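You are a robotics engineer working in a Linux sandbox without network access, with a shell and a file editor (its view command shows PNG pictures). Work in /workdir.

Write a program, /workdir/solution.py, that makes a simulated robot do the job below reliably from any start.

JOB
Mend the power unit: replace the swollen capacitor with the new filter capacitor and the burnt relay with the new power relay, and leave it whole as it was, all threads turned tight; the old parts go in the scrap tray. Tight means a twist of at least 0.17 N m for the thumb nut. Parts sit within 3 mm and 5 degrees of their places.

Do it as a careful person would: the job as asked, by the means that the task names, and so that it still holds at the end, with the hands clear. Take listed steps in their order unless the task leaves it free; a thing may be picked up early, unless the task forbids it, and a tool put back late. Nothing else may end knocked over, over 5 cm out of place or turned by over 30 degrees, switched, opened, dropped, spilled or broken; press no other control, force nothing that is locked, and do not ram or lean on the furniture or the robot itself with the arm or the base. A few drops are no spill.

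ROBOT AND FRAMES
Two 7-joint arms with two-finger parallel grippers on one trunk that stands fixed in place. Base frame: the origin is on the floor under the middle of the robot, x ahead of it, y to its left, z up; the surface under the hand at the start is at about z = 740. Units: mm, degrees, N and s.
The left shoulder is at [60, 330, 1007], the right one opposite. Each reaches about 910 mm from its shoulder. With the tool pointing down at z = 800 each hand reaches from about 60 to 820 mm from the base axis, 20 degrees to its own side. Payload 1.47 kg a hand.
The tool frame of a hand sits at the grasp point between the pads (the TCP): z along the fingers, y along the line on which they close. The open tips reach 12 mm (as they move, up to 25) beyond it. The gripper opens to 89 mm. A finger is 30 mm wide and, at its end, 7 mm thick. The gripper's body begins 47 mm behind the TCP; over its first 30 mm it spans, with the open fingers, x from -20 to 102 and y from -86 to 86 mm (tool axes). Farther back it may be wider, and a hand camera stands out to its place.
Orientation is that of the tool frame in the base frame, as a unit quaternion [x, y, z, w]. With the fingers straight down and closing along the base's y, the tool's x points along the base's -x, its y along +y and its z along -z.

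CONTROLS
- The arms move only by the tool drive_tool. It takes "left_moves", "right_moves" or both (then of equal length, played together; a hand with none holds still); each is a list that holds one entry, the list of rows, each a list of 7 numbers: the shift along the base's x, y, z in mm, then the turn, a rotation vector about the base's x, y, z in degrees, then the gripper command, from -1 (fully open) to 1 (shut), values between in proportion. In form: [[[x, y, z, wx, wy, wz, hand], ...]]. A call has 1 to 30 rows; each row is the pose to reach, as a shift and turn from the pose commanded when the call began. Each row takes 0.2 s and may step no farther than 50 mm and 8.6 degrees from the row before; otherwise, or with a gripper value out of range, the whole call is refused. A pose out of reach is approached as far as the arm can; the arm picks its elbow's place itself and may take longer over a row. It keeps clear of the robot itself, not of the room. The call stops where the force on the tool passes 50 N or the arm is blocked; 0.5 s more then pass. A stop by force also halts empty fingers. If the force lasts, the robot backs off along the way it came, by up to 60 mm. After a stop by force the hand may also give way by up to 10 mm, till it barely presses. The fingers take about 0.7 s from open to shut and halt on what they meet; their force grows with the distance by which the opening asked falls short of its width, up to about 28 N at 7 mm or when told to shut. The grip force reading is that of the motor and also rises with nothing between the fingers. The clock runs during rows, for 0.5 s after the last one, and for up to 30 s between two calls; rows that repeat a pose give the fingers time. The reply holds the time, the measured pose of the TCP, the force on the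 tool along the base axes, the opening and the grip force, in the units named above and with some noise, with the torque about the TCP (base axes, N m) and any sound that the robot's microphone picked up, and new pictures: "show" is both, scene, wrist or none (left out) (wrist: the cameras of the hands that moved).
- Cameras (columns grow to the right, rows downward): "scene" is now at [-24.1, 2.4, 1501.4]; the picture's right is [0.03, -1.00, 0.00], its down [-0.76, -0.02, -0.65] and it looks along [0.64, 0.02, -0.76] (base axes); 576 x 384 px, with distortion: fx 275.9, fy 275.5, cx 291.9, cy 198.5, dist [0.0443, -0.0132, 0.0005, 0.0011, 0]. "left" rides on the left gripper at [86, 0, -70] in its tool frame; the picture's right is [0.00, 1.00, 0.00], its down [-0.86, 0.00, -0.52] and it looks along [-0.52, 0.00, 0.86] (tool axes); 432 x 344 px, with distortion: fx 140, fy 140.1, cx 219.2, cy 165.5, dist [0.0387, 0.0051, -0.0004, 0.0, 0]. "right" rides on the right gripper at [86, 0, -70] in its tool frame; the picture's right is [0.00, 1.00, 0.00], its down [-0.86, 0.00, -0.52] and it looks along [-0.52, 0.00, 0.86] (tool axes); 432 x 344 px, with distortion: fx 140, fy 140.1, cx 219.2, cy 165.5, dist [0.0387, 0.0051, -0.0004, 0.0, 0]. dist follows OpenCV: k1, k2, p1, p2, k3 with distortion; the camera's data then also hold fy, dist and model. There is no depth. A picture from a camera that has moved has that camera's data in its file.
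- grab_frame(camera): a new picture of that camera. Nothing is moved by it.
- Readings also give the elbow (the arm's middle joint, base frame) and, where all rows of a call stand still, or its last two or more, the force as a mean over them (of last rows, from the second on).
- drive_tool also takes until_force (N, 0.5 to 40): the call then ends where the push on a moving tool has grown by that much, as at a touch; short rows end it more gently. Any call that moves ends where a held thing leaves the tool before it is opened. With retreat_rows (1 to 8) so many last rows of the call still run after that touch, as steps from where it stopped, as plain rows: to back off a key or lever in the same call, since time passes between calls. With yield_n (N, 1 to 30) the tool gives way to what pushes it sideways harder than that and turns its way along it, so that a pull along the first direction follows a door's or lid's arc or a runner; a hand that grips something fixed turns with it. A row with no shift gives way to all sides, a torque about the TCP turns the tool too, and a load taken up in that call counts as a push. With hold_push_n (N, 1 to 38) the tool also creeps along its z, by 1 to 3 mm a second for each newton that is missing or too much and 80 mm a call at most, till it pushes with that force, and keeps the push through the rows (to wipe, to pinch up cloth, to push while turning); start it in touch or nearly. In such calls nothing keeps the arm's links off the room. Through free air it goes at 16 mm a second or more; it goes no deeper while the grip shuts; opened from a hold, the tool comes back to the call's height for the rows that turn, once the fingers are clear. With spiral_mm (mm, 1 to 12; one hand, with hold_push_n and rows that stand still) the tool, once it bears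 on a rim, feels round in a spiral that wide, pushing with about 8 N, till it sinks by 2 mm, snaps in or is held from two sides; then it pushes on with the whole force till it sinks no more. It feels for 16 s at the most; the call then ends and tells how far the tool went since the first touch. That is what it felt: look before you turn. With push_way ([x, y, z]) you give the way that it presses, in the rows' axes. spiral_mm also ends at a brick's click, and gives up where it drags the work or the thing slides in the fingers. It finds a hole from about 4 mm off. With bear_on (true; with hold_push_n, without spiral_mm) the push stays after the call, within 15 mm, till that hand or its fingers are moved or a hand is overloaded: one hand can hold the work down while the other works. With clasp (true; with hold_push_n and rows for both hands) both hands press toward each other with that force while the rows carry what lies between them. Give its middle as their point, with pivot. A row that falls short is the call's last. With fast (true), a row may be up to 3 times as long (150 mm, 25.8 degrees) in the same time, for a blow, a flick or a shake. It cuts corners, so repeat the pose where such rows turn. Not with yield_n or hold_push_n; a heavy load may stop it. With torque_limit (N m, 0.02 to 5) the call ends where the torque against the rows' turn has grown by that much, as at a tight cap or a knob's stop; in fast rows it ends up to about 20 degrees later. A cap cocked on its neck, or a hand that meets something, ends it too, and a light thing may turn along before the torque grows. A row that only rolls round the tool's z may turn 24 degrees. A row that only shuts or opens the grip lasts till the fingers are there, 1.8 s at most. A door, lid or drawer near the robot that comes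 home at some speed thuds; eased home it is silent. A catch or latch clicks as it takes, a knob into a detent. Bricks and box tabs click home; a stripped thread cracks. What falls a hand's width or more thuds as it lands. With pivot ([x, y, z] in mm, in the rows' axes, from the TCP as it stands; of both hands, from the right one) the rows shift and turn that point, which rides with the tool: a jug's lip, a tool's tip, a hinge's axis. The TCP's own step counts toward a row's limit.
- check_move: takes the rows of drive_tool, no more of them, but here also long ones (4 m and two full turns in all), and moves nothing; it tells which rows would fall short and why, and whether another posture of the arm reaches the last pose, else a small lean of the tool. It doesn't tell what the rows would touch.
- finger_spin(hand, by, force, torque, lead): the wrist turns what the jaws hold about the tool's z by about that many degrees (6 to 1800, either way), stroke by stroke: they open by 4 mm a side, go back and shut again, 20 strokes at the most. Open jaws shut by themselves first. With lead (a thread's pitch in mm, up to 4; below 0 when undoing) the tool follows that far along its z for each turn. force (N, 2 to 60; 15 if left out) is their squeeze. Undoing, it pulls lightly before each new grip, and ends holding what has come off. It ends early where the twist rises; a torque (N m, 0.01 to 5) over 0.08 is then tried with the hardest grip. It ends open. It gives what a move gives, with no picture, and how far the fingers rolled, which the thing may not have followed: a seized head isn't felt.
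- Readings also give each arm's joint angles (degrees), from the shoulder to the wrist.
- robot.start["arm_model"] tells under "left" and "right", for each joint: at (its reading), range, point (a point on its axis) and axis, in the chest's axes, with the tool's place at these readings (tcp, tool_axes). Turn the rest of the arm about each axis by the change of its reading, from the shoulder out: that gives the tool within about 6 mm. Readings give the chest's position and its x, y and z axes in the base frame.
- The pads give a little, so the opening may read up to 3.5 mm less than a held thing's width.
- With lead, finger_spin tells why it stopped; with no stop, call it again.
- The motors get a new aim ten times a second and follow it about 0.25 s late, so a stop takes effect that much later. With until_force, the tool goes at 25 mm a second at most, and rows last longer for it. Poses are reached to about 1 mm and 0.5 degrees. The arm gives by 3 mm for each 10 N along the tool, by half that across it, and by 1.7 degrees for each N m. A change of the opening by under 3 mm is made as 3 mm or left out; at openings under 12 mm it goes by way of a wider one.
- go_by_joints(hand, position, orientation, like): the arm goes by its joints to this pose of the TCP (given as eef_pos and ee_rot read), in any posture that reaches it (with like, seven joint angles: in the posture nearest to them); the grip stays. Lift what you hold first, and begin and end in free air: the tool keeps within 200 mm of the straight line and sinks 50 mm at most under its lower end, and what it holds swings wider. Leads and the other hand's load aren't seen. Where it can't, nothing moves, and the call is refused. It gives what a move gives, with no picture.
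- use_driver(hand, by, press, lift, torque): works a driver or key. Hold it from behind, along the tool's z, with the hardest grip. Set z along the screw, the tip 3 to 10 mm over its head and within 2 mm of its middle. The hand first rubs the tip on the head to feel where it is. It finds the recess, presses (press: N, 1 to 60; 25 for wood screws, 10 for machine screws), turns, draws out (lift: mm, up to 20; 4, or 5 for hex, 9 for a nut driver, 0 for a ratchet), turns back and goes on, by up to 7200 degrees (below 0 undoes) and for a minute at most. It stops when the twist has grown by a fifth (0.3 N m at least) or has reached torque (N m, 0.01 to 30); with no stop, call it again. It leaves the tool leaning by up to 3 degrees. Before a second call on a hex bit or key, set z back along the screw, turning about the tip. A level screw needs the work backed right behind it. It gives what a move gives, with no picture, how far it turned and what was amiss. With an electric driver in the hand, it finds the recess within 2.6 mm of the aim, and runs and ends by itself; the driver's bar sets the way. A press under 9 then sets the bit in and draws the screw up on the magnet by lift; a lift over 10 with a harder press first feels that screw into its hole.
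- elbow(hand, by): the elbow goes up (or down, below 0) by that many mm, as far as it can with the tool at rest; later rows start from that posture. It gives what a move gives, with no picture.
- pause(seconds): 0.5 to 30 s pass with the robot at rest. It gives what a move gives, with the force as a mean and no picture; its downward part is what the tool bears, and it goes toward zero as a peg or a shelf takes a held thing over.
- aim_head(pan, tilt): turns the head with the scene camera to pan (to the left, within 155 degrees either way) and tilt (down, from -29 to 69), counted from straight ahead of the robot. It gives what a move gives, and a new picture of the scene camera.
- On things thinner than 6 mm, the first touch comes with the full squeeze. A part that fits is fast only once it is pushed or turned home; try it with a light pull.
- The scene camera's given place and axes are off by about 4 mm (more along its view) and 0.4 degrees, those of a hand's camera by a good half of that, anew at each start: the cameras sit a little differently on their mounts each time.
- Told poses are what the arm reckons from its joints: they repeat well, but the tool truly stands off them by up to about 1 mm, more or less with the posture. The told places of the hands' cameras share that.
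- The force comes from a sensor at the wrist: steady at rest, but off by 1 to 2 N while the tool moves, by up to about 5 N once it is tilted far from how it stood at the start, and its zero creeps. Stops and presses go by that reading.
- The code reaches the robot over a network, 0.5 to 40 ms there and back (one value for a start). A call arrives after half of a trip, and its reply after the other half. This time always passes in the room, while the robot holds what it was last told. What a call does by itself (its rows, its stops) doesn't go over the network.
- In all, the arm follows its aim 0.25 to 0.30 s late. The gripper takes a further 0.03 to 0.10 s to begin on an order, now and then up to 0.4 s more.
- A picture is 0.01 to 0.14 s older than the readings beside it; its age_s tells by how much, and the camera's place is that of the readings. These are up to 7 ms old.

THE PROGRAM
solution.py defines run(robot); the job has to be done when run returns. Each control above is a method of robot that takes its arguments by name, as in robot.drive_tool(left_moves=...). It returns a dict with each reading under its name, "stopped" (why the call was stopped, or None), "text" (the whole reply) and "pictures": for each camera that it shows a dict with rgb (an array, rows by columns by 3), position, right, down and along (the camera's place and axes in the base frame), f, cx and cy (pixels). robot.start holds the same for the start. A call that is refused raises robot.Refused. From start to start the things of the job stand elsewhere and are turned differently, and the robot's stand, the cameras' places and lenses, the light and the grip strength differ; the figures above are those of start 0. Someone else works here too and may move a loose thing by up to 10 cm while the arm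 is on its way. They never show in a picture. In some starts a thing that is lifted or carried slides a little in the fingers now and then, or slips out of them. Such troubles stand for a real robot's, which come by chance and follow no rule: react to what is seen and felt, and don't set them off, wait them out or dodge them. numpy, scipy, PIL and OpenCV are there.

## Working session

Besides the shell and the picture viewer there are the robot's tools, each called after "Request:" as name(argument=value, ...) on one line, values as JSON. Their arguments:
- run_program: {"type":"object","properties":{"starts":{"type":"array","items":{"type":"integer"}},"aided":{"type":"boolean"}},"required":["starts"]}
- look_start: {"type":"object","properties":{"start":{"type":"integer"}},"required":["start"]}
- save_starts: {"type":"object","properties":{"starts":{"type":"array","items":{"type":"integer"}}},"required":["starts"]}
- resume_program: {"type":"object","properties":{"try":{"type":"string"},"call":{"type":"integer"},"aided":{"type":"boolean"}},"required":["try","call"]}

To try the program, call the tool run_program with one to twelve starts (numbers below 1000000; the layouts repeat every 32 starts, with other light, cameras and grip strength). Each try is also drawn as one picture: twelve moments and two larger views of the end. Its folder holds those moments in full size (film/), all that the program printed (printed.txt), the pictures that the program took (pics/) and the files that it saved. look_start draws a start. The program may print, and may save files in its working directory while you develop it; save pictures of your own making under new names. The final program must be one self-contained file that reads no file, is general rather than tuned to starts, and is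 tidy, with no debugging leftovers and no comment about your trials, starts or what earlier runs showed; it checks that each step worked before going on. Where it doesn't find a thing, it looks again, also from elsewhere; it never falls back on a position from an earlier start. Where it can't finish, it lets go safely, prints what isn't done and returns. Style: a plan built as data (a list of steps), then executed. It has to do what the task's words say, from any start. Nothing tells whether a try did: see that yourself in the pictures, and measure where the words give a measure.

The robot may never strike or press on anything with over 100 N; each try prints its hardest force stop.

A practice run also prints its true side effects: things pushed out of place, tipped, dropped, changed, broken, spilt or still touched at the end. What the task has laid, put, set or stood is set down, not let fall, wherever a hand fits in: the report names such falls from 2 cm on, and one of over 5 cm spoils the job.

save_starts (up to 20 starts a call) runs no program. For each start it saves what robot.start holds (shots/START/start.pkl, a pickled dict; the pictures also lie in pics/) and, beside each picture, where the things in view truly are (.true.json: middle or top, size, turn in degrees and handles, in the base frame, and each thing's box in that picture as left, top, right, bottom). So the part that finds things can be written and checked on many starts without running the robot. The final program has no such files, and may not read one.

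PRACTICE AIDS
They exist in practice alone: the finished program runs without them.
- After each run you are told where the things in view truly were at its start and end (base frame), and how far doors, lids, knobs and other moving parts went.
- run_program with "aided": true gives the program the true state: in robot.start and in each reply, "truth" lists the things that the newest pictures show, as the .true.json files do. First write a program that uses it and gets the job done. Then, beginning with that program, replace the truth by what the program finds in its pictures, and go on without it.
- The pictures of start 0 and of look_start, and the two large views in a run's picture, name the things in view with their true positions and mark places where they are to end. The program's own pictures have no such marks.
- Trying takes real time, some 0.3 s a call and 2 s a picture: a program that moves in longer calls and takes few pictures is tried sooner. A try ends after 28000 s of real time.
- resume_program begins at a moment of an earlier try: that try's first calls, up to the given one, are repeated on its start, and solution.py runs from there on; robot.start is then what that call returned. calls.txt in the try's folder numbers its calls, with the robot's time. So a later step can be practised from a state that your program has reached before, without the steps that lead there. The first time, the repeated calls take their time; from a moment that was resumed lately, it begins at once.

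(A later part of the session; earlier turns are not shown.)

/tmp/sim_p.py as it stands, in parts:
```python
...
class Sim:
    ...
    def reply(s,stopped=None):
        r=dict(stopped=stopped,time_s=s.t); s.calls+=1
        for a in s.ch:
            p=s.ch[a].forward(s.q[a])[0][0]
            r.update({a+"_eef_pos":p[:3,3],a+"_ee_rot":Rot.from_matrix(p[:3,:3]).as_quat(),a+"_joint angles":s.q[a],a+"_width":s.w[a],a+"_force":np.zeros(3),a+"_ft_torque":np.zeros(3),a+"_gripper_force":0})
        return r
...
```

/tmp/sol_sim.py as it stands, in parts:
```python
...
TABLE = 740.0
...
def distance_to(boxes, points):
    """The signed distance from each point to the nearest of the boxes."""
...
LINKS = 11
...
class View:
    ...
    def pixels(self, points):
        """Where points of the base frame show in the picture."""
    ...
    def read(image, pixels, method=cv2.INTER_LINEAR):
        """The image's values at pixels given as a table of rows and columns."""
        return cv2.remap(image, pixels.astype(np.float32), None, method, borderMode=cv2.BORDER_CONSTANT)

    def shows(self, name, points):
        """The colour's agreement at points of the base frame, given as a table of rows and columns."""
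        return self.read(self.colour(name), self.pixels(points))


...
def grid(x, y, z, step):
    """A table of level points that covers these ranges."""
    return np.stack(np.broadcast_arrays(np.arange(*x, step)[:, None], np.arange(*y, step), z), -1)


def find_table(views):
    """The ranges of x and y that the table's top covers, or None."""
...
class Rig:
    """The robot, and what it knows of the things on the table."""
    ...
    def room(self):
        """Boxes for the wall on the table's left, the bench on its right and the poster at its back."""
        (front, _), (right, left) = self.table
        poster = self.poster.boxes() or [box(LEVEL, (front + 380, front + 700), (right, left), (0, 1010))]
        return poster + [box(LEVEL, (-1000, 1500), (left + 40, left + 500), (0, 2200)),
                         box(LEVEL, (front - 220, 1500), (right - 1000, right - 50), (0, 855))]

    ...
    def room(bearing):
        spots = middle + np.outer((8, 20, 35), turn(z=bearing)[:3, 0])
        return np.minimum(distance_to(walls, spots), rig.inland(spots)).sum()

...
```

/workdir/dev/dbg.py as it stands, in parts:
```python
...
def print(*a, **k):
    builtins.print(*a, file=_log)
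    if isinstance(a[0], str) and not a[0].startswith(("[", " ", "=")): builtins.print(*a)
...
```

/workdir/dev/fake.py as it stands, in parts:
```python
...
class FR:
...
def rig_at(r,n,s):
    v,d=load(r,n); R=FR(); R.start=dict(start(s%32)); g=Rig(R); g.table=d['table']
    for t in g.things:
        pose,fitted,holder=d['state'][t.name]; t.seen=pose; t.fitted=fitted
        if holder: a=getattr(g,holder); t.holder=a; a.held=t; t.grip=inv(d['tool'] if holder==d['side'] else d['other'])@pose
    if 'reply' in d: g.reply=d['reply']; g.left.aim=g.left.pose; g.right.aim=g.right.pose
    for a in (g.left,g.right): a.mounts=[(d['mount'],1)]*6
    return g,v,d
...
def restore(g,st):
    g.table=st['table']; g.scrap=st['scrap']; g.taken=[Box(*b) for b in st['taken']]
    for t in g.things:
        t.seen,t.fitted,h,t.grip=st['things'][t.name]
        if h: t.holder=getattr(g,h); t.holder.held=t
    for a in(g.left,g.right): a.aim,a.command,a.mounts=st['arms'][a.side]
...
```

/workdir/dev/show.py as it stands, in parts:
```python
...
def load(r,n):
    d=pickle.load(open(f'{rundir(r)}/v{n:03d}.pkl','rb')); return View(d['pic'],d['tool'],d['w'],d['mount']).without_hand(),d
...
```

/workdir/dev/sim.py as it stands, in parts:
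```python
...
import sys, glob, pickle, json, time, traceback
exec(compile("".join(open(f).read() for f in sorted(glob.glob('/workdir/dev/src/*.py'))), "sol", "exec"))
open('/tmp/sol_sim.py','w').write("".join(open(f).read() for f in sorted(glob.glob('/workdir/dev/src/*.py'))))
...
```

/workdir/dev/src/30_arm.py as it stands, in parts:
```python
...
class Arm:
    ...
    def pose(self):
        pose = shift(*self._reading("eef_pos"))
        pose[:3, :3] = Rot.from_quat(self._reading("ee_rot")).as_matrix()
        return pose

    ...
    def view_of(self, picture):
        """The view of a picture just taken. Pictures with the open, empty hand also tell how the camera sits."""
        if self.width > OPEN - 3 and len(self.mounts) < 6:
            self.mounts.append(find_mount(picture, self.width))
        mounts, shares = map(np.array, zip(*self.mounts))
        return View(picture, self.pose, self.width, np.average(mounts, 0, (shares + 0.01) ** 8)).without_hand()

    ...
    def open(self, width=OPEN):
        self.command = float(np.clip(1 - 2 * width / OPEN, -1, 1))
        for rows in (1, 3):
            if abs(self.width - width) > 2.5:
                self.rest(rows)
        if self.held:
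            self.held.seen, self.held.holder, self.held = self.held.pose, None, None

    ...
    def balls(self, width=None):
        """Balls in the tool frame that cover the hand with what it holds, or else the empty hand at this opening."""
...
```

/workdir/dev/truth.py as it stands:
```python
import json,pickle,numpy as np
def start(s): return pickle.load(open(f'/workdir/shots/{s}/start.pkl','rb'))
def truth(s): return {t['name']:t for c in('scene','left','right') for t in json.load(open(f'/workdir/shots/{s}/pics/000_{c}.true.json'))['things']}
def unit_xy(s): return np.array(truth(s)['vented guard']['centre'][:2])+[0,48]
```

View /workdir/runs/059_start403/film.png

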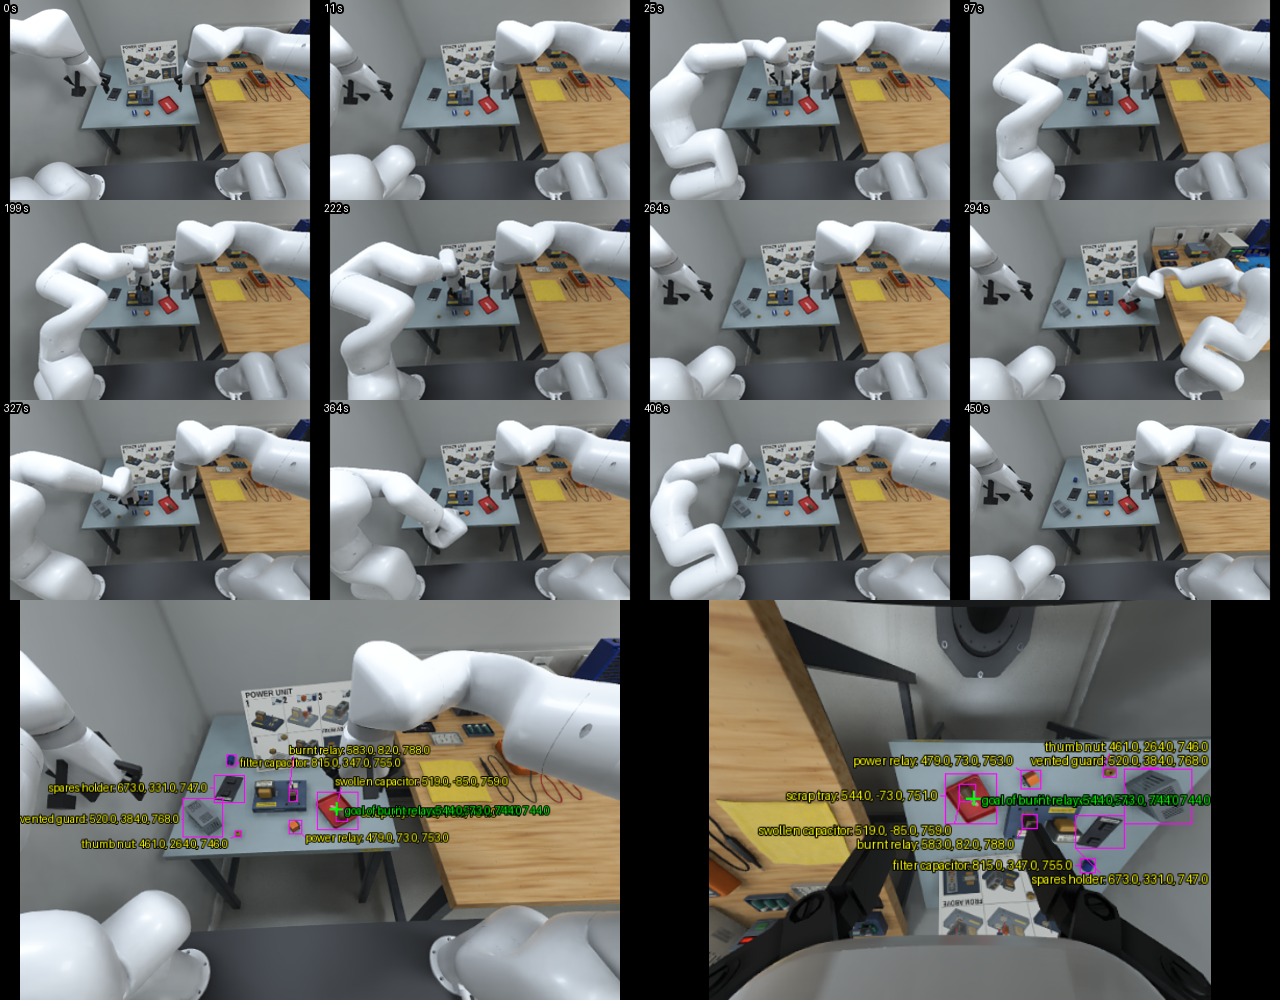

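```bash
cd /workdir/dev; cat > /tmp/r2.py <<'EOF'
import sys; sys.path.insert(0,'/workdir/dev')
from fake import *
np.set_printoptions(precision=0,suppress=True,linewidth=200)
g,v,d=rig_at('059_start403',17,403); restore(g,d['full']); print('table',g.table)
def rep(name,reply):
    g.reply=reply; a=g.left
    m,r=a.chain.balls(a.joints,a.balls()); G=np.array([(distance_to([b],m)-r)[0] for b in g.room()])
    print(name,a.joints,a.pose[:3,3],'elbow',reply['left_elbow']); print('   gaps links',G[:,:LINKS], 'hand',G[:,LINKS:].min(1))
    return m,r
rep('v16',load('059_start403',16)[1]['reply'])
m,r=rep('v17',d['reply']); print(m[0,:LINKS])
for f in sorted(glob.glob('/workdir/runs/059_start403/trouble1[5-8]*.pkl'))[:5]: rep(f[-10:],pickle.load(open(f,'rb'))['reply'])
print(g.poster.pose)
EOF
python3 /tmp/r2.py; python3 show.py 059_start403 17 16
```

```text
table ((np.float64(375.0), np.float64(1095.0)), (np.float64(-270.0), np.float64(730.0)))
v16 [ -9.  37.   9.  91. -10.  27.   5.] [768. 340. 870.] elbow [275.9, 355.1, 1210.0]
   gaps links [[669. 668. 607. 621. 529. 490. 405. 314. 289. 233. 185.]
 [362. 375. 380. 286. 290. 358. 365. 324. 424. 375. 380.]
 [648. 701. 690. 765. 771. 705. 681. 704. 608. 651. 636.]] hand [ 67. 343. 576.]
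v17 [ -24.   60.   40.   64.  -42.   53. -163.] [800. 347. 826.] elbow [323.9, 411.1, 1118.0]
   gaps links [[632. 604. 539. 540. 470. 437. 352. 258. 235. 162. 126.]
 [326. 306. 321. 241. 229. 291. 315. 299. 394. 368. 373.]
 [669. 733. 710. 763. 788. 739. 710. 722. 628. 648. 635.]] hand [ 50. 353. 597.]
[[ 171.  379. 1077.]
 [ 262.  412. 1139.]
 [ 325.  394. 1129.]
 [ 323.  471. 1078.]
 [ 436.  486. 1104.]
 [ 460.  424. 1132.]
 [ 540.  403. 1098.]
 [ 657.  423. 1058.]
 [ 629.  328. 1050.]
 [ 732.  347. 1076.]
 [ 750.  347. 1008.]]
ble151.pkl [ -27.   57.   40.   70.  -42.   50. -161.] [785. 346. 824.] elbow [315.1, 419.0, 1131.9]
   gaps links [[640. 619. 555. 557. 484. 450. 364. 268. 248. 173. 137.]
 [322. 300. 312. 232. 223. 286. 311. 296. 391. 367. 372.]
 [674. 742. 723. 776. 798. 747. 716. 725. 631. 648. 635.]] hand [ 58. 353. 597.]
ble155.pkl [ -29.   52.   44.   70.  -41.   55. -162.] [785. 351. 892.] elbow [300.0, 419.2, 1159.1]
   gaps links [[653. 643. 581. 578. 511. 482. 397. 300. 282. 210. 169.]
 [322. 301. 312. 232. 222. 286. 311. 295. 391. 366. 370.]
 [677. 750. 733. 784. 810. 763. 734. 744. 652. 673. 655.]] hand [ 72. 331. 590.]
ble158.pkl [ -29.   50.   44.   73.  -41.   53. -161.] [782. 341. 894.] elbow [296.1, 420.0, 1164.8]
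   gaps links [[656. 648. 588. 583. 514. 486. 400. 300. 287. 213. 170.]
 [322. 301. 312. 232. 225. 288. 315. 302. 397. 374. 379.]
 [678. 752. 736. 787. 810. 762. 731. 738. 646. 665. 646.]] hand [ 65. 342. 580.]
ble161.pkl [ -29.   50.   45.   73.  -41.   53. -161.] [782. 340. 897.] elbow [295.0, 420.0, 1165.9]
   gaps links [[657. 650. 590. 585. 516. 488. 402. 302. 289. 216. 172.]
 [322. 301. 312. 232. 225. 288. 315. 302. 397. 374. 379.]
 [678. 752. 737. 788. 811. 762. 732. 739. 647. 666. 647.]] hand [ 66. 342. 580.]
ble164.pkl [ -30.   50.   45.   75.  -41.   51. -161.] [781. 333. 897.] elbow [293.0, 419.9, 1169.1]
   gaps links [[658. 653. 593. 588. 517. 489. 402. 301. 290. 217. 172.]
 [322. 301. 312. 231. 226. 290. 318. 307. 400. 379. 385.]
 [678. 753. 738. 789. 810. 761. 729. 734. 643. 661. 641.]] hand [ 62. 349. 573.]
[[  1.  -0.   0. 790.]
 [  0.   1.   0.  22.]
 [ -0.  -0.   1. 740.]
 [  0.   0.   0.   1.]]
```

View /workdir/v/m.png

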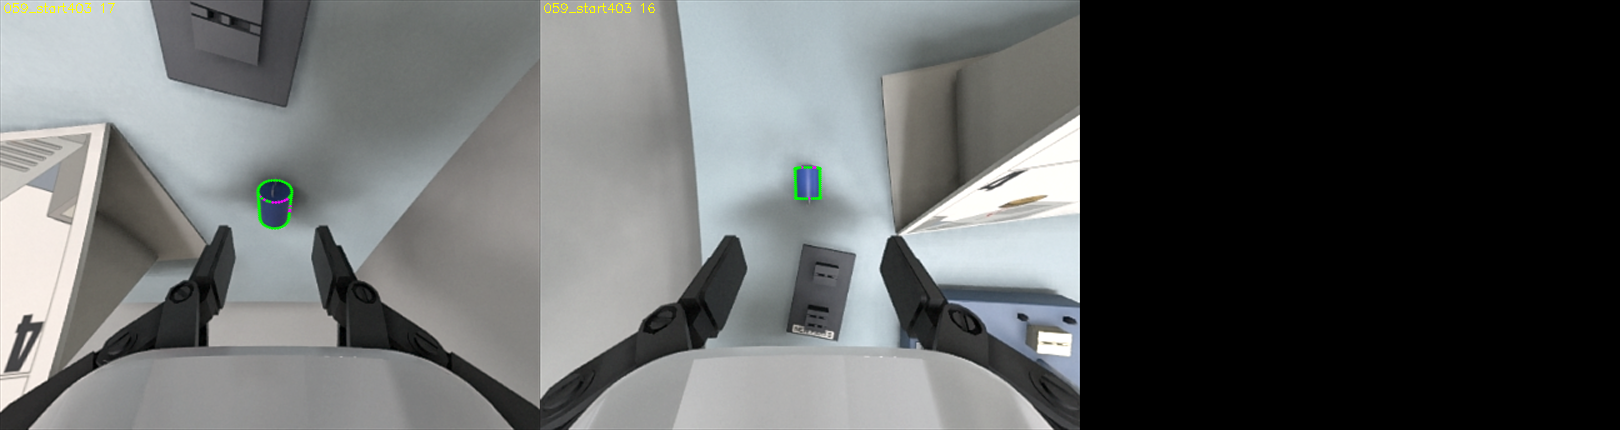

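```bash
cd /workdir/dev; cat src/25_view.py; for d in ../runs/05[4579]_*; do python3 - $d <<'EOF'
import sys,pickle
d=sys.argv[1]
try:
    st=pickle.load(open(d+'/step02.pkl','rb')); u=st['things']['power unit'][0]; t=st['table']
    print(d[-12:],[round(t[0][0]-u[0,3]),round(t[0][1]-u[0,3]),round(t[1][0]-u[1,3]),round(t[1][1]-u[1,3])],end=' | ')
except Exception as e: print(d,e)
EOF
done
```

```text
# ---------------------------------------------------------------- pictures

NOMINAL_MOUNT = shift(86, 0, -70) @ turn(y=-31.12) @ turn(z=90)

# Hue (middle, half width), and the ranges of saturation and of brightness against the picture's highlights.
# A bore's brightness is taken against its surroundings; for a slotted wall, it is that of the ripple.
COLOURS = {
    "table": ((195, 30), (0.04, 0.24), (0.6, 9)),
    "slate": ((215, 14), (0.20, 0.60), (0.12, 0.85)),
    "blue": ((228, 12), (0.33, 9), (0.10, 9)),
    "orange": ((22, 14), (0.26, 9), (0.06, 9)),
    "red": ((0, 10), (0.45, 9), (0.22, 9)),
    "yellow": ((51, 11), (0.30, 9), (0.40, 9)),
    "brass": ((42, 12), (0.30, 9), (0.15, 9)),
    "bore": ((30, 35), (0.40, 9), (-9, 0.72)),
    "brown": ((33, 22), (0.13, 0.68), (-9, 0.8)),
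    "slotted": ((0, 999), (-9, 0.3), (0.13, 9)),
    "silver": ((0, 999), (-9, 0.28), (0.25, 9)),
    "white": ((0, 999), (-9, 0.055), (0.85, 9)),
    "black": ((0, 999), (-9, 0.7), (-9, 0.28)),
}
# How much a match proves, for colours that the surroundings have as well.
PROOF = {"silver": 0.05, "black": 0.6}


def ramp(value, width):
    return np.clip(0.5 + value / width, 0, 1)


class View:
    """A hand camera's picture and the camera's pose (x right, y down, z along the view)."""

    def __init__(self, picture, tool, width, mount):
        rgb = np.asarray(picture["rgb"], np.float32)
        body = rgb[-34:, 170:270].mean((0, 1))
        rgb = rgb * (body.mean() / body)
        self.rgb = rgb / np.percentile(rgb[:260].max(-1), 88)
        self.lens = np.array([[picture["f"], 0, picture["cx"] - 0.5],
                              [0, picture.get("fy", picture["f"]), picture["cy"] - 0.5], [0, 0, 1]])
        self.dist = np.array(picture.get("dist", np.zeros(5)), float)
        self.tool, self.width, self.pose = tool, width, tool @ mount
        self.eye = self.pose[:3, 3]
        self.hsv = cv2.cvtColor(cv2.GaussianBlur(self.rgb, (0, 0), 0.7), cv2.COLOR_RGB2HSV)
        self.clear = np.zeros(rgb.shape[:2], np.float32)
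        self.clear[2:-2, 2:-2] = 1
        self.maps = {}

    def pixels(self, points):
        """Where points of the base frame show in the picture."""
        local = (np.asarray(points, float) - self.eye) @ self.pose[:3, :3]
        x, y = np.moveaxis(np.clip(local[..., :2] / np.maximum(local[..., 2:], 1e-3), -3, 3), -1, 0)
        k1, k2, p1, p2, k3 = self.dist
        r2 = x * x + y * y
        scale = 1 + np.minimum(r2, 4) * (k1 + np.minimum(r2, 4) * (k2 + k3 * np.minimum(r2, 4)))
        bent = np.stack([x * scale + 2 * p1 * x * y + p2 * (r2 + 2 * x * x),
                         y * scale + p1 * (r2 + 2 * y * y) + 2 * p2 * x * y], -1)
        return bent * self.lens.diagonal()[:2] + self.lens[:2, 2]

    def without(self, hulls):
        """A copy in which whatever lies in line with each of these sets of corners counts as hidden."""
        view = copy.copy(self)
        view.clear, view.maps = self.clear.copy(), {}
        for points in hulls:
            hull = cv2.convexHull(np.round(self.pixels(points)).astype(np.int32))
            cv2.fillConvexPoly(view.clear, hull, 0)
            cv2.polylines(view.clear, [hull], True, 0, 2)
        return view

    def without_hand(self):
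        tip, half = tip_reach(self.width), self.width / 2
        pad = [(0, 0), (7.5, 0), (12, 14), (0, 46), (15, 46)]
        link = [(2, 34), (20, 34), (2, 66), (86 - half, tip + 62)]
        hulls = [[(x, side * (half + out), tip - back) for out, back in outline for x in (-FINGER_HALF, FINGER_HALF)]
                 for outline in (pad, link) for side in (-1, 1)]
        hulls.append([(x, y, -57) for x in (0, 53) for y in (-60, 60)])
        return self.without([carry(self.tool, hull) for hull in hulls])

    def colour(self, name):
        """For each pixel up to 1 where it has that colour, less than 0 where it hasn't, and 0 where it is hidden."""
        if name.startswith("not "):
            return 0.4 * self.clear - self.colour(name[4:])
        if name not in self.maps:
            (hue, hues), (pale, rich), (dim, bright) = COLOURS[name]
            h, s, v = np.moveaxis(self.hsv, -1, 0)
            if name == "bore":
                v = v / np.maximum(cv2.morphologyEx(v, cv2.MORPH_CLOSE, np.ones((11, 11))), 1e-3)
            elif name == "slotted":
                low, high = (cv2.morphologyEx(v, way, np.ones((7, 7))) for way in (cv2.MORPH_OPEN, cv2.MORPH_CLOSE))
                v = cv2.GaussianBlur((high - low) / (high + 0.1), (0, 0), 1.5)
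            match = (ramp(hues - np.abs(wrap(h - hue)), 6) * ramp(s - pale, 0.04 + 0.15 * max(pale, 0))
                     * ramp(rich - s, 0.08) * ramp(v - dim, 0.1) * ramp(bright - v, 0.12))
            self.maps[name] = (((0.6 + PROOF.get(name, 1)) * match - 0.6) * self.clear).astype(np.float32)
        return self.maps[name]

    def outlines(self):
        """A map of twice the size that peaks on edges, faint or strong, and tells which way they run."""
        if "outlines" not in self.maps:
            large = cv2.resize(self.rgb, None, fx=2, fy=2, interpolation=cv2.INTER_CUBIC)
            light = cv2.GaussianBlur(np.maximum(large, 0.01) ** 1.5, (0, 0), 1.0)
            dx, dy = (cv2.Sobel(light, -1, *order, scale=0.25) for order in ((1, 0), (0, 1)))
            xx, yy, xy = (dx * dx).sum(-1), (dy * dy).sum(-1), (dx * dy).sum(-1)
            around = cv2.GaussianBlur(xx + yy, (0, 0), 3.0) + 0.001 * light.mean(-1) ** (2 / 3)
            self.maps["outlines"] = np.dstack([xx - yy, 2 * xy]) / around[..., None]
        return self.maps["outlines"]

    @staticmethod
    def read(image, pixels, method=cv2.INTER_LINEAR):
        """The image's values at pixels given as a table of rows and columns."""
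        return cv2.remap(image, pixels.astype(np.float32), None, method, borderMode=cv2.BORDER_CONSTANT)

    def shows(self, name, points):
        """The colour's agreement at points of the base frame, given as a table of rows and columns."""
        return self.read(self.colour(name), self.pixels(points))


# ---------------------------------------------------------------- fitting shapes to pictures

def nudged(pose, pivot, axes, nudges):
    """The pose after each row of nudges: a shift along the axes and a turn about them at the pivot."""
    nudges, pivot, axes = np.atleast_2d(nudges), carry(pose, pivot), axes[:3, :3]
    turns = Rot.from_rotvec(nudges[:, 3:] @ axes.T, degrees=True).as_matrix()
    poses = np.tile(np.eye(4), (len(nudges), 1, 1))
    poses[:, :3, :3] = turns @ pose[:3, :3]
    poses[:, :3, 3] = pivot + nudges[:, :3] @ axes.T + turns @ (pose[:3, 3] - pivot)
    return poses


def likeness(shape, poses, views):
    """How well the shape's colours agree with the pictures at each pose, from -1 to 1."""
    poses = np.reshape(poses, (-1, 4, 4))
    turns = poses[:, :3, :3].transpose(0, 2, 1)
    points, normals = shape.spots[:, 0] @ turns + poses[:, None, :3, 3], shape.spots[:, 1] @ turns
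    score, total = np.zeros(len(poses)), np.zeros(len(poses))
    for view in views:
        toward = view.eye - points
        areas = np.maximum(np.sum(normals * toward, -1), 0) / np.sum(toward * toward, -1) ** 1.5
        pixels = view.pixels(points)
        for name in np.unique(shape.colours):
            chosen = shape.colours == name
            score += np.sum(areas[:, chosen] * view.read(view.colour(name), pixels[:, chosen]), 1)
        total += np.sum(areas * (0.4 + 0.6 * view.read(view.clear, pixels)), 1)
    return score / max(total.max(), 1e-9)


def seek(shape, pose, views, spread, axes=LEVEL, rounds=9, count=140):
    """Search round a pose for the one where the colours agree best. Gives it and its likeness."""
    random, spread = np.random.default_rng(1), np.array(spread, float)
    middle, reach = np.zeros(6), spread
    for _ in range(rounds):
        nudges = np.vstack([middle, middle + reach * random.normal(size=(count, 6))])
        far = np.sum((nudges / np.maximum(spread, 1e-9)) ** 2, 1)
        scores = likeness(shape, nudged(pose, shape.middle, axes, nudges), views) - 0.002 * far
        best = nudges[np.argsort(-scores)[:count // 12]]
        middle, reach = best[:count // 30].mean(0), 0.3 * reach + 0.8 * best.std(0)
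    found = nudged(pose, shape.middle, axes, middle)[0]
    return found, likeness(shape, found, views)[0]


def edges_in_sight(shape, pose, view):
    """The shape's outlines, creases and painted borders that face the camera."""
    eye = carry(inv(pose), view.eye)
    points, _, first, second, _ = np.moveaxis(shape.edges, 1, 0)
    facing = np.array([np.sum(normal * unit_vector(eye - points), 1) for normal in (first, second)])
    crease = (np.sum(first * second, 1) < 0.7) & (facing.min(0) > 0.2)
    return shape.edges[(((facing[0] > 0) ^ (facing[1] > 0)) | crease) & ~hidden(points, eye, shape.solids)]


def trace(shape, pose, views, spread, axes=LEVEL):
    """Search round a pose for the one whose edges the pictures show best. It must fit clearly better to lie far off.

    Colours play no part, as a glossy thing takes on those of its surroundings when seen from close by.
    """
    random, spread, sights = np.random.default_rng(1), np.array(spread, float), []
    for view in views:
        points, ways = np.moveaxis(edges_in_sight(shape, pose, view)[:, :2], 1, 0)
        x, y = (view.pixels(carry(pose, points + ways)) - view.pixels(carry(pose, points))).T
        lengths = np.hypot(x, y) + 1e-6
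        sights.append((view, points, np.c_[y * y - x * x, -2 * x * y] / lengths[:, None] / lengths.sum()))
    nudges = random.normal(size=(1500, 6)) * random.uniform(0.1, 1.5, (1500, 1))
    for jitter in 0.25 * 0.65 ** np.arange(7):
        poses = nudged(pose, shape.middle, axes, nudges * spread)
        scores = -0.03 * np.sum(np.log1p((4 * nudges) ** 2) + 0.3 * nudges ** 2, 1)
        for view, points, weights in sights:
            pixels = view.pixels(points @ poses[:, :3, :3].transpose(0, 2, 1) + poses[:, None, :3, 3])
            scores += np.einsum("nec,ec->n", view.read(view.outlines(), 2 * pixels + 0.5), weights)
        best = nudges[np.argsort(-scores)[:40]]
        one, other = best[random.integers(40, size=(2, 400))]
        nudges = np.vstack([best, np.repeat(best, 10, 0) + 0.5 * (one - other) * (jitter < 0.15)
                            + jitter * random.normal(size=(400, 6)) * random.uniform(size=(400, 1))])
    return poses[scores.argmax()]


# Blur spreads the bright side of an edge into the dark one, by up to so many pixels.
GLARE = 0.8


def edge_offsets(shape, pose, view, reach):
    """The shape's points on edges in sight, their normals in the picture, and where the picture has an edge."""
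    edges = edges_in_sight(shape, pose, view)
    pixels = view.pixels(carry(pose, edges[:, 0]))
    shown = view.read(view.clear, pixels[None])[0] > 0.9 if len(edges) else []
    (points, ways, _, _, warm), pixels = np.moveaxis(edges[shown], 1, 0), pixels[shown]
    if not len(points):
        return points, pixels, np.zeros(0), np.zeros(0)
    along = unit_vector(view.pixels(carry(pose, points + 0.5 * ways)) - pixels)
    across = along[:, ::-1] * (1, -1)
    sense = np.sign(np.sum((view.pixels(carry(pose, points + 0.5 * unit_vector(warm))) - pixels) * across, 1))
    steps = np.arange(-reach - 1, reach + 1.01, 0.5)
    scan = pixels[:, None] + steps[:, None] * across[:, None]
    profile = sum(view.read(view.rgb, scan + side * along[:, None], cv2.INTER_CUBIC) for side in (-1, 0, 1)) / 3
    profile = cv2.GaussianBlur(profile, (5, 1), 1.0, borderType=cv2.BORDER_REPLICATE)
    slope = np.linalg.norm(profile[:, 2:] - profile[:, :-2], axis=-1)
    warmth = (profile[..., 0] - profile[..., 2]) / (np.abs(profile[..., 0] + profile[..., 2]) + 0.08)
    before, here, after = slope[:, :-2], slope[:, 1:-1], slope[:, 2:]
    peaks = here * (here >= before) * (here > after)
    peaks *= ramp(sense[:, None] * (warmth[:, 4:] - warmth[:, :-4]) + 0.015, 0.06)
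    rows, best = np.arange(len(points)), np.argmax(peaks * np.exp(-(steps[2:-2] / reach) ** 2), 1)
    bend = np.minimum(before + after - 2 * here, -1e-6)[rows, best]
    offsets = steps[2:-2][best] + np.clip(0.25 * (before - after)[rows, best] / bend, -0.25, 0.25)
    one, other = np.maximum([profile[rows, best].sum(1), profile[rows, best + 4].sum(1)], 0.01)
    offsets -= GLARE * (one - other) / (one + other)
    return points, across, offsets, peaks[rows, best] ** 2 / (peaks[rows, best] ** 2 + 0.04 ** 2)


def snap(shape, pose, views, spread, axes=LEVEL, reaches=(3, 3, 2, 2, 1.5, 1.5, 1.5)):
    """Move a nearly right pose till the shape's edges lie on the pictures'. Gives it and the share that do."""
    nudge, share = np.zeros(6), 0.0
    prior = 1 / np.maximum(spread, 1e-3) ** 2
    for reach in reaches:
        poses = nudged(pose, shape.middle, axes, nudge + np.vstack([np.zeros(6), 0.01 * np.eye(6)]))
        rows = []
        for view in views:
            points, across, offsets, trust = edge_offsets(shape, poses[0], view, reach)
            pixels = view.pixels([carry(each, points) for each in poses])
            rows.append(np.c_[np.sum((pixels[1:] - pixels[0]) * across, -1).T / 0.01, offsets, trust])
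        rows = np.vstack(rows)
        slopes, offsets, trust, step = rows[:, :6], rows[:, 6], rows[:, 7], np.zeros(6)
        for scale in (0.6 * reach, 0.35 * reach, 0.3 * reach):
            weights = trust / (1 + ((offsets - slopes @ step) / scale) ** 2) ** 2
            step = np.linalg.solve(slopes.T * weights @ slopes + np.diag(prior),
                                   slopes.T @ (weights * offsets) - prior * nudge)
        nudge += step
        share = np.sum(trust * (np.abs(offsets - slopes @ step) < 0.75)) / max(len(trust), 20)
    return nudged(pose, shape.middle, axes, nudge)[0], share


def agreement(shape, pose, view):
    """How well the shape's colours and edges together agree with the picture, up to 2."""
    return likeness(shape, pose, [view])[0] + snap(shape, pose, [view], [0.3] * 6, reaches=[1.5])[1]


def find_mount(picture, width):
    """How a hand's camera truly sits, from where its own fingers show in a picture."""
    view, pads = View(picture, np.eye(4), width, NOMINAL_MOUNT), pad_shape(width)
    rough, _ = seek(pads, np.eye(4), [view], (2, 2, 1, 0, 0, 0), NOMINAL_MOUNT)
    fine, share = snap(pads, rough, [view], (3, 3, 4, 0, 0, 0), NOMINAL_MOUNT, (4, 3, 3, 2, 2, 1.5, 1.5))
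    return inv(fine) @ NOMINAL_MOUNT, share


def grid(x, y, z, step):
    """A table of level points that covers these ranges."""
    return np.stack(np.broadcast_arrays(np.arange(*x, step)[:, None], np.arange(*y, step), z), -1)


def find_table(views):
    """The ranges of x and y that the table's top covers, or None."""
    points = grid((150, 1100), (-700, 900), TABLE, 5)
    top = np.max([view.shows("table", points) for view in views], 0) > 0.3
    _, labels, sizes, _ = cv2.connectedComponentsWithStats(cv2.morphologyEx(
        top.astype(np.uint8), cv2.MORPH_OPEN, np.ones((5, 5))))
    if len(sizes) < 2 or sizes[1:, cv2.CC_STAT_AREA].max() < 3000:
        return None
    x, y, _ = points[labels == 1 + sizes[1:, cv2.CC_STAT_AREA].argmax()].T
    return tuple(np.percentile(x, [0.3, 99.7])), tuple(np.percentile(y, [0.3, 99.7]))


def search(thing, rest, count, views, x, y, level):
    """Look for a thing that rests in this way within these ranges. Gives the poses where its colours agree best."""
    shape, step, found = thing.shape, thing.size / 5, []
    anchor = carry(rest, shape.spots[shape.colours == thing.colour, 0].mean(0))
    cells = grid(x, y, level + anchor[2], step)
    if cells.size:
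        coloured = np.max([view.shows(thing.colour, cells) for view in views], 0)
        cells = cells[cv2.morphologyEx(coloured, cv2.MORPH_CLOSE, np.ones((5, 5))) > 0.05]
    if not cells.size:
        return found
    turned = np.array([turn(z=yaw) @ shift(*-anchor) @ rest for yaw in thing.yaws])
    tried = np.concatenate([shift(*cell) @ turned for cell in cells[::1 + len(cells) // 300]])
    scores = likeness(shape, tried, views)
    while len(found) < count and scores.max() > 0:
        pose = tried[scores.argmax()]
        found.append(seek(shape, pose, views, (0.6 * step, 0.6 * step, 0, 0, 0, 9), rounds=6, count=90)[0])
        alike = tried[:, :3, thing.axis] @ pose[:3, thing.axis] > 0.7
        scores[alike & (np.linalg.norm((tried - pose)[:, :3, 3], axis=1) < thing.size)] = -1
    return found


054_start321 [-225, 430, -400, 360] | 054_start329 [-229, 431, -394, 356] | 054_start336 [-229, 431, -395, 355] | 055_start323 [-225, 430, -395, 355] | 055_start325 [-226, 429, -395, 355] | 055_start330 [-226, 429, -395, 360] | 055_start331 [-226, 429, -396, 359] | 055_start333 [-225, 480, -395, 355] | 055_start335 [-224, 431, -395, 360] | 055_start338 [-226, 479, -396, 359] | 055_start341 [-225, 480, -394, 356] | 055_start342 [-225, 430, -400, 355] | 055_start345 [-225, 430, -395, 355] | 055_start347 [-224, 481, -400, 355] | 055_start349 [-221, 479, -395, 360] | 057_start352 [-225, 480, -394, 361] | 057_start354 [-225, 430, -394, 361] | 057_start356 [-226, 429, -395, 360] | 057_start358 [-221, 429, -395, 360] | 057_start359 [-225, 480, -395, 360] | 057_start360 [-225, 430, -399, 356] | 057_start364 [-224, 431, -395, 355] | 057_start366 [-224, 431, -398, 357] | 057_start369 [-220, 480, -394, 361] | 057_start371 [-224, 481, -395, 360] | 057_start372 [-225, 480, -399, 356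] | 057_start379 [-225, 480, -395, 355] | 059_start385 [-225, 430, -395, 355] | 059_start387 [-226, 429, -396, 359] | 059_start389 [-226, 429, -404, 361] | 059_start393 [-225, 430, -394, 356] | 059_start394 [-225, 430, -396, 359] | 059_start399 [-225, 430, -395, 355] | 059_start403 [-241, 479, -400, 600] | 059_start408 [-230, 430, -400, 355] | 059_start410 [-231, 479, -399, 356] | 059_start412 [-225, 480, -399, 356] | 059_start414 [-225, 430, -400, 355] | 059_start415 [-225, 430, -399, 356] | 
```

```bash
cd /workdir/dev; ls ../runs/059_start403/pics | head -5; sed -n 1,40p show.py; ls ../shots | tr '\n' ' '; ls ../shots/0 ../shots/0/pics
```

```text
000_left.json
000_left.png
000_right.json
000_right.png
000_scene.json
# usage: show.py run n[:size] ...   draws saved views with the fits made in them
from vis import *
SH={'power_u':UNIT,'scrap_t':TRAY,'poster':POSTER,'thumb_n':NUT,'guard':GUARD,'swollen':OLD_CAPACITOR,'burnt_r':OLD_RELAY,'filter_':CAPACITOR,'power_r':RELAY}
def rundir(r): return glob.glob(f'/workdir/runs/{r}*')[0]
def load(r,n):
    d=pickle.load(open(f'{rundir(r)}/v{n:03d}.pkl','rb')); return View(d['pic'],d['tool'],d['w'],d['mount']).without_hand(),d
if __name__=='__main__':
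    ims=[]; r=None
    for a in sys.argv[1:]:
        if '_' in a: r=a; continue
        p=a.split(':'); n=int(p[0]); v,d=load(r,n)
        items=[(SH[f.split('/')[-1][5:-4]],pickle.load(open(f,'rb'))[1]) for f in sorted(glob.glob(f'{rundir(r)}/f{n:03d}_*'))]
        items=[i for i in items if i[1] is not None]; items.sort(key=lambda i:len(i[0].edges) if i[0] is not UNIT else 1e5)
        if len(p)>1:
            size=int(p[1]); c=(float(p[2]),float(p[3])) if len(p)>2 else None if items else (216,180)
            ims.append(draw(v,items,size,400/size,centre=c,text=f'{r} {n}'))
        else: ims.append(draw(v,items,(432,344),1.25,centre=(216,172),text=f'{r} {n}'))
    sheet(ims,3 if any(':' not in a and '_' not in a for a in sys.argv[1:]) else 4)
0 1 10 11 12 13 14 15 16 17 18 19 2 20 21 22 23 24 25 26 27 28 29 3 30 31 4 5 6 7 8 9 ../shots/0:
pics
start.pkl

../shots/0/pics:
000_left.json
000_left.png
000_left.true.json
000_right.json
000_right.png
000_right.true.json
000_scene.json
000_scene.png
000_scene.true.json
```

Request:
save_starts(starts=[403,389])

```text
shots/403: start.pkl, pics/000_scene.true.json, pics/000_right.true.json, pics/000_left.true.json
shots/389: start.pkl, pics/000_scene.true.json, pics/000_right.true.json, pics/000_left.true.json
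```

```bash
cd /workdir/dev; cat vis.py | head -30; cat > tb.py <<'EOF'
import sys; sys.path.insert(0,'/workdir/dev')
from fake import *
def views_of(s):
    R=FR(); R.start=pickle.load(open(f'/workdir/shots/{s}/start.pkl','rb')); g=Rig(R)
    return [a.view_of(R.start['pictures'][a.side]) for a in (g.left,g.right)],R.start
if __name__=='__main__':
    rows=[]
    for s in map(int,sys.argv[1:]):
        V,st=views_of(s); pts=grid((150,1100),(-700,900),TABLE,5)
        ims=[np.clip(v.rgb*220,0,255) for v in V]
        for v in V:
            m=v.shows('table',pts)[::-1,::-1]; o=v.read(v.rgb,v.pixels(pts))[::-1,::-1]*220; o[m>0.3]=o[m>0.3]*(.5,1,.5)
            ims.append(cv2.resize(np.clip(o,0,255),(579,344),interpolation=cv2.INTER_NEAREST))
        rows.append(np.hstack(ims)); print(s,find_table(V))
    cv2.imwrite('/workdir/v/m.png',np.vstack(rows).astype(np.uint8)[...,::-1])
EOF
python3 tb.py 403 389 19
```

```text
# dev helpers: load the program's source and draw fits
import sys,glob,pickle,numpy as np,cv2
sys.path.insert(0,'/workdir/dev')
from truth import *
for f in sorted(glob.glob('/workdir/dev/src/*.py')): exec(compile(open(f).read(),f,'exec'))
np.set_printoptions(precision=2,suppress=True,linewidth=200)
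def tool_of(st,side):
    T=shift(*st[side+'_eef_pos']); T[:3,:3]=Rot.from_quat(st[side+'_ee_rot']).as_matrix(); return T
def start_view(s,side,mount=None):
    st=start(s); return View(st['pictures'][side],tool_of(st,side),st[side+'_width'],NOMINAL_MOUNT if mount is None else mount)
def draw(view,items,size=70,sc=5,centre=None,text='',gamma=0.8,mask=False,image=None):
    """items: (shape,pose[,colour])"""
    c=view.pixels(carry(items[0][1],items[0][0].middle)) if centre is None else np.array(centre,float)
    w,h=(size,size) if np.isscalar(size) else size
    o=np.round(c-[w/2,h/2])
    M=np.array([[sc,0,-o[0]*sc+(sc-1)/2],[0,sc,-o[1]*sc+(sc-1)/2]])
    src=view.rgb if image is None else image
    if mask: src=src*(0.6+0.4*view.clear[...,None])+0.25*(1-view.clear[...,None])*[0,1,0]
    im=cv2.warpAffine((np.clip(src*0.8,0,1)**gamma*255).astype('u1'),M,(int(w*sc),int(h*sc)),flags=cv2.INTER_CUBIC)
    for it in items:
        shape,pose=it[:2]; col=it[2] if len(it)>2 else (0,255,0)
        pts,ac,off,tr=edge_offsets(shape,pose,view,1.5)
        if not len(pts): continue
        for p,a,d,t in zip(view.pixels(carry(pose,pts)),ac,off,tr):
            q=M@[*p,1]; cv2.circle(im,(int(q[0]*16),int(q[1]*16)),14,col if abs(d)<0.75 and t>0.4 else (255,0,255),-1,cv2.LINE_AA,4)
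    cv2.putText(im,text,(3,12),0,0.42,(255,255,0)); return im
def sheet(ims,cols,out='/workdir/v/m.png'):
    h=max(i.shape[0] for i in ims); w=max(i.shape[1] for i in ims)
    W=np.zeros((h*((len(ims)+cols-1)//cols),w*cols,3),'u1')
    for k,i in enumerate(ims): W[k//cols*h:k//cols*h+i.shape[0],k%cols*w:k%cols*w+i.shape[1]]=i
403 ((np.float64(375.0), np.float64(1095.0)), (np.float64(-270.0), np.float64(730.0)))
389 ((np.float64(440.0), np.float64(1095.0)), (np.float64(-325.0), np.float64(440.0)))
19 ((np.float64(390.0), np.float64(1095.0)), (np.float64(-265.0), np.float64(490.0)))
```

View /workdir/v/m.png

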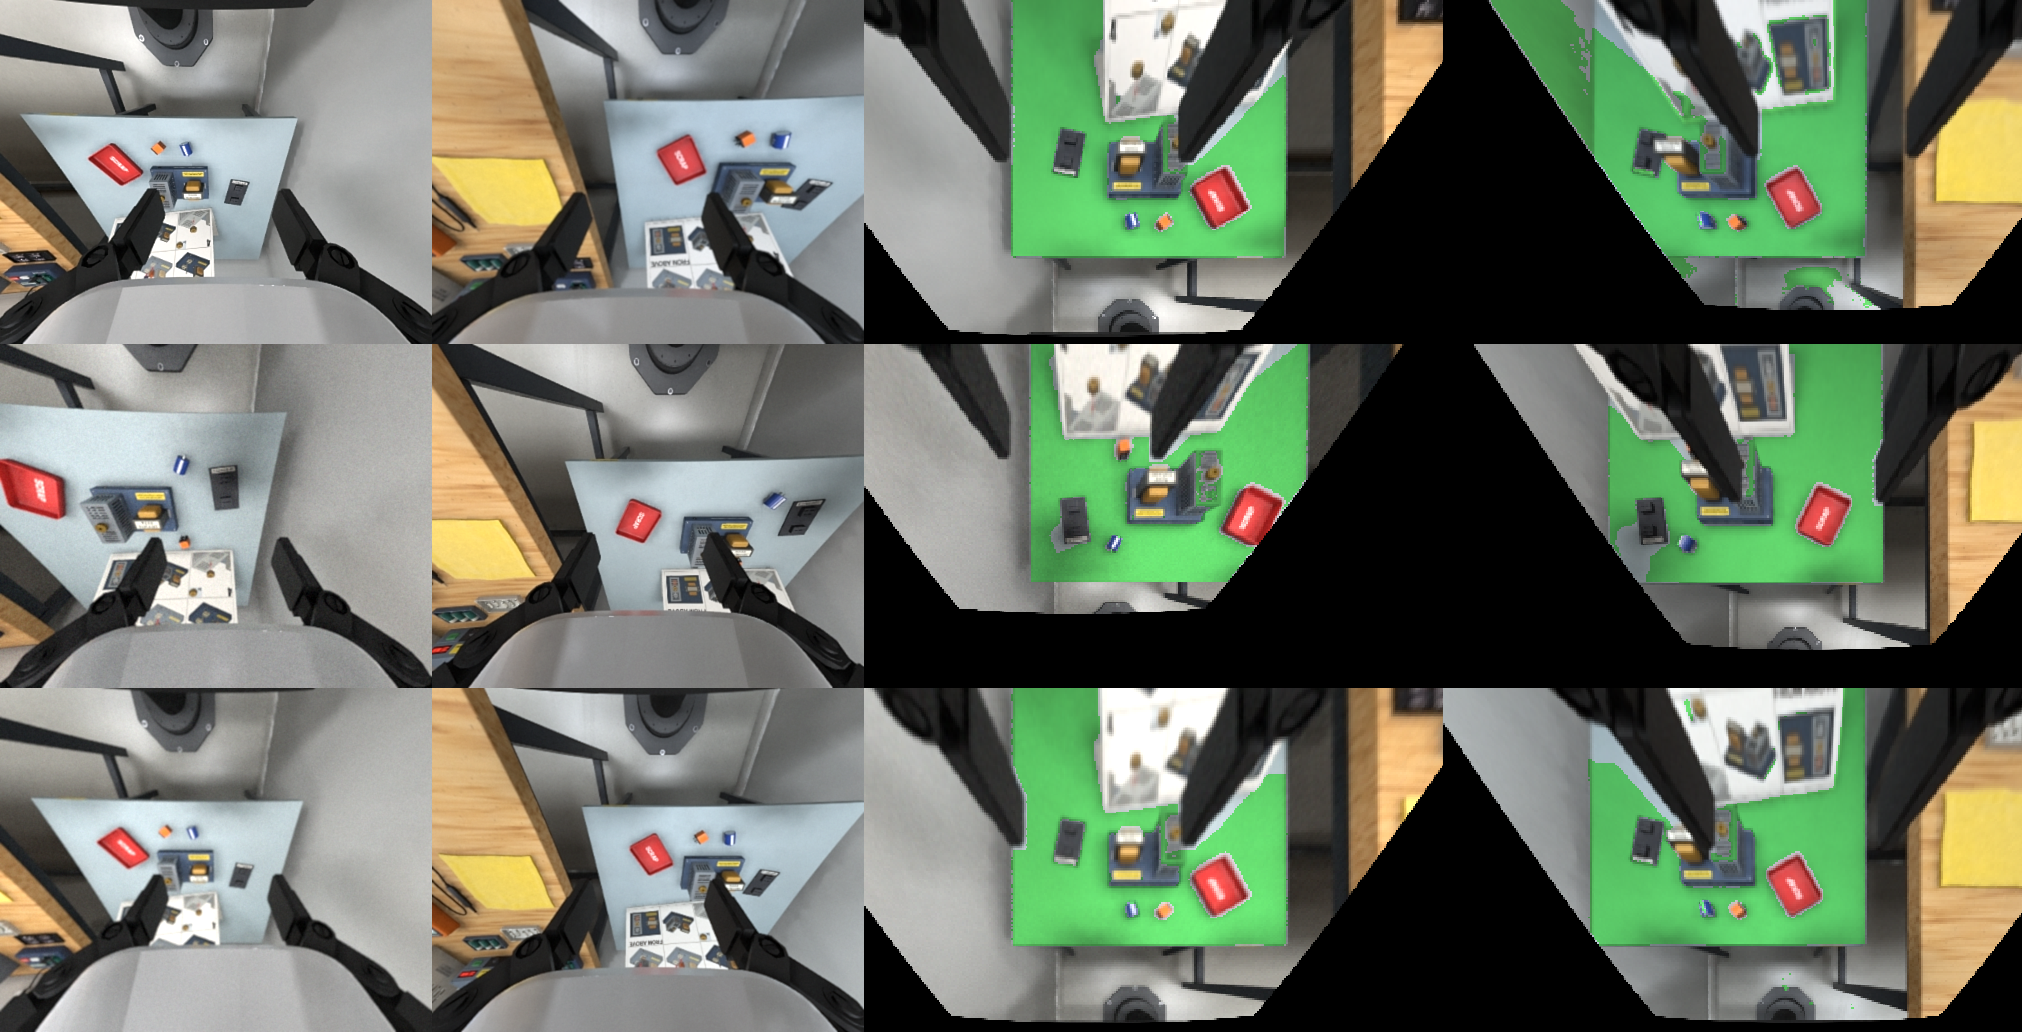

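Request:
save_starts(starts=[1000,1001,1002,1003,1004,1005,1006,1007,1008,1009,1010,1011,1012,1013,1014,1015,1016,1017,1018,1019])

```text
shots/1000: start.pkl, pics/000_scene.true.json, pics/000_right.true.json, pics/000_left.true.json
shots/1001: start.pkl, pics/000_scene.true.json, pics/000_right.true.json, pics/000_left.true.json
shots/1002: start.pkl, pics/000_scene.true.json, pics/000_right.true.json, pics/000_left.true.json
shots/1003: start.pkl, pics/000_scene.true.json, pics/000_right.true.json, pics/000_left.true.json
shots/1004: start.pkl, pics/000_scene.true.json, pics/000_right.true.json, pics/000_left.true.json
shots/1005: start.pkl, pics/000_scene.true.json, pics/000_right.true.json, pics/000_left.true.json
shots/1006: start.pkl, pics/000_scene.true.json, pics/000_right.true.json, pics/000_left.true.json
shots/1007: start.pkl, pics/000_scene.true.json, pics/000_right.true.json, pics/000_left.true.json
shots/1008: start.pkl, pics/000_scene.true.json, pics/000_right.true.json, pics/000_left.true.json
shots/1009: start.pkl, pics/000_scene.true.json, pics/000_right.true.json, pics/000_left.true.json
shots/1010: start.pkl, pics/000_scene.true.json, pics/000_right.true.json, pics/000_left.true.json
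shots/1011: start.pkl, pics/000_scene.true.json, pics/000_right.true.json, pics/000_left.true.json
shots/1012: start.pkl, pics/000_scene.true.json, pics/000_right.true.json, pics/000_left.true.json
shots/1013: start.pkl, pics/000_scene.true.json, pics/000_right.true.json, pics/000_left.true.json
shots/1014: start.pkl, pics/000_scene.true.json, pics/000_right.true.json, pics/000_left.true.json
shots/1015: start.pkl, pics/000_scene.true.json, pics/000_right.true.json, pics/000_left.true.json
shots/1016: start.pkl, pics/000_scene.true.json, pics/000_right.true.json, pics/000_left.true.json
shots/1017: start.pkl, pics/000_scene.true.json, pics/000_right.true.json, pics/000_left.true.json
shots/1018: start.pkl, pics/000_scene.true.json, pics/000_right.true.json, pics/000_left.true.json
shots/1019: start.pkl, pics/000_scene.true.json, pics/000_right.true.json, pics/000_left.true.json
```

Request:
save_starts(starts=[1020,1021,1022,1023,1024,1025,1026,1027,1028,1029,1030,1031,1032,1033,1034,1035,1036,1037,1038,1039])

```text
shots/1020: start.pkl, pics/000_scene.true.json, pics/000_right.true.json, pics/000_left.true.json
shots/1021: start.pkl, pics/000_scene.true.json, pics/000_right.true.json, pics/000_left.true.json
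shots/1022: start.pkl, pics/000_scene.true.json, pics/000_right.true.json, pics/000_left.true.json
shots/1023: start.pkl, pics/000_scene.true.json, pics/000_right.true.json, pics/000_left.true.json
shots/1024: start.pkl, pics/000_scene.true.json, pics/000_right.true.json, pics/000_left.true.json
shots/1025: start.pkl, pics/000_scene.true.json, pics/000_right.true.json, pics/000_left.true.json
shots/1026: start.pkl, pics/000_scene.true.json, pics/000_right.true.json, pics/000_left.true.json
shots/1027: start.pkl, pics/000_scene.true.json, pics/000_right.true.json, pics/000_left.true.json
shots/1028: start.pkl, pics/000_scene.true.json, pics/000_right.true.json, pics/000_left.true.json
shots/1029: start.pkl, pics/000_scene.true.json, pics/000_right.true.json, pics/000_left.true.json
shots/1030: start.pkl, pics/000_scene.true.json, pics/000_right.true.json, pics/000_left.true.json
shots/1031: start.pkl, pics/000_scene.true.json, pics/000_right.true.json, pics/000_left.true.json
shots/1032: start.pkl, pics/000_scene.true.json, pics/000_right.true.json, pics/000_left.true.json
shots/1033: start.pkl, pics/000_scene.true.json, pics/000_right.true.json, pics/000_left.true.json
shots/1034: start.pkl, pics/000_scene.true.json, pics/000_right.true.json, pics/000_left.true.json
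shots/1035: start.pkl, pics/000_scene.true.json, pics/000_right.true.json, pics/000_left.true.json
shots/1036: start.pkl, pics/000_scene.true.json, pics/000_right.true.json, pics/000_left.true.json
shots/1037: start.pkl, pics/000_scene.true.json, pics/000_right.true.json, pics/000_left.true.json
shots/1038: start.pkl, pics/000_scene.true.json, pics/000_right.true.json, pics/000_left.true.json
shots/1039: start.pkl, pics/000_scene.true.json, pics/000_right.true.json, pics/000_left.true.json
```

Request:
save_starts(starts=[1040,1041,1042,1043,1044,1045,1046,1047,1048,1049,1050,1051,1052,1053,1054,1055,1056,1057,1058,1059])

```text
shots/1040: start.pkl, pics/000_scene.true.json, pics/000_right.true.json, pics/000_left.true.json
shots/1041: start.pkl, pics/000_scene.true.json, pics/000_right.true.json, pics/000_left.true.json
shots/1042: start.pkl, pics/000_scene.true.json, pics/000_right.true.json, pics/000_left.true.json
shots/1043: start.pkl, pics/000_scene.true.json, pics/000_right.true.json, pics/000_left.true.json
shots/1044: start.pkl, pics/000_scene.true.json, pics/000_right.true.json, pics/000_left.true.json
shots/1045: start.pkl, pics/000_scene.true.json, pics/000_right.true.json, pics/000_left.true.json
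shots/1046: start.pkl, pics/000_scene.true.json, pics/000_right.true.json, pics/000_left.true.json
shots/1047: start.pkl, pics/000_scene.true.json, pics/000_right.true.json, pics/000_left.true.json
shots/1048: start.pkl, pics/000_scene.true.json, pics/000_right.true.json, pics/000_left.true.json
shots/1049: start.pkl, pics/000_scene.true.json, pics/000_right.true.json, pics/000_left.true.json
shots/1050: start.pkl, pics/000_scene.true.json, pics/000_right.true.json, pics/000_left.true.json
shots/1051: start.pkl, pics/000_scene.true.json, pics/000_right.true.json, pics/000_left.true.json
shots/1052: start.pkl, pics/000_scene.true.json, pics/000_right.true.json, pics/000_left.true.json
shots/1053: start.pkl, pics/000_scene.true.json, pics/000_right.true.json, pics/000_left.true.json
shots/1054: start.pkl, pics/000_scene.true.json, pics/000_right.true.json, pics/000_left.true.json
shots/1055: start.pkl, pics/000_scene.true.json, pics/000_right.true.json, pics/000_left.true.json
shots/1056: start.pkl, pics/000_scene.true.json, pics/000_right.true.json, pics/000_left.true.json
shots/1057: start.pkl, pics/000_scene.true.json, pics/000_right.true.json, pics/000_left.true.json
shots/1058: start.pkl, pics/000_scene.true.json, pics/000_right.true.json, pics/000_left.true.json
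shots/1059: start.pkl, pics/000_scene.true.json, pics/000_right.true.json, pics/000_left.true.json
```

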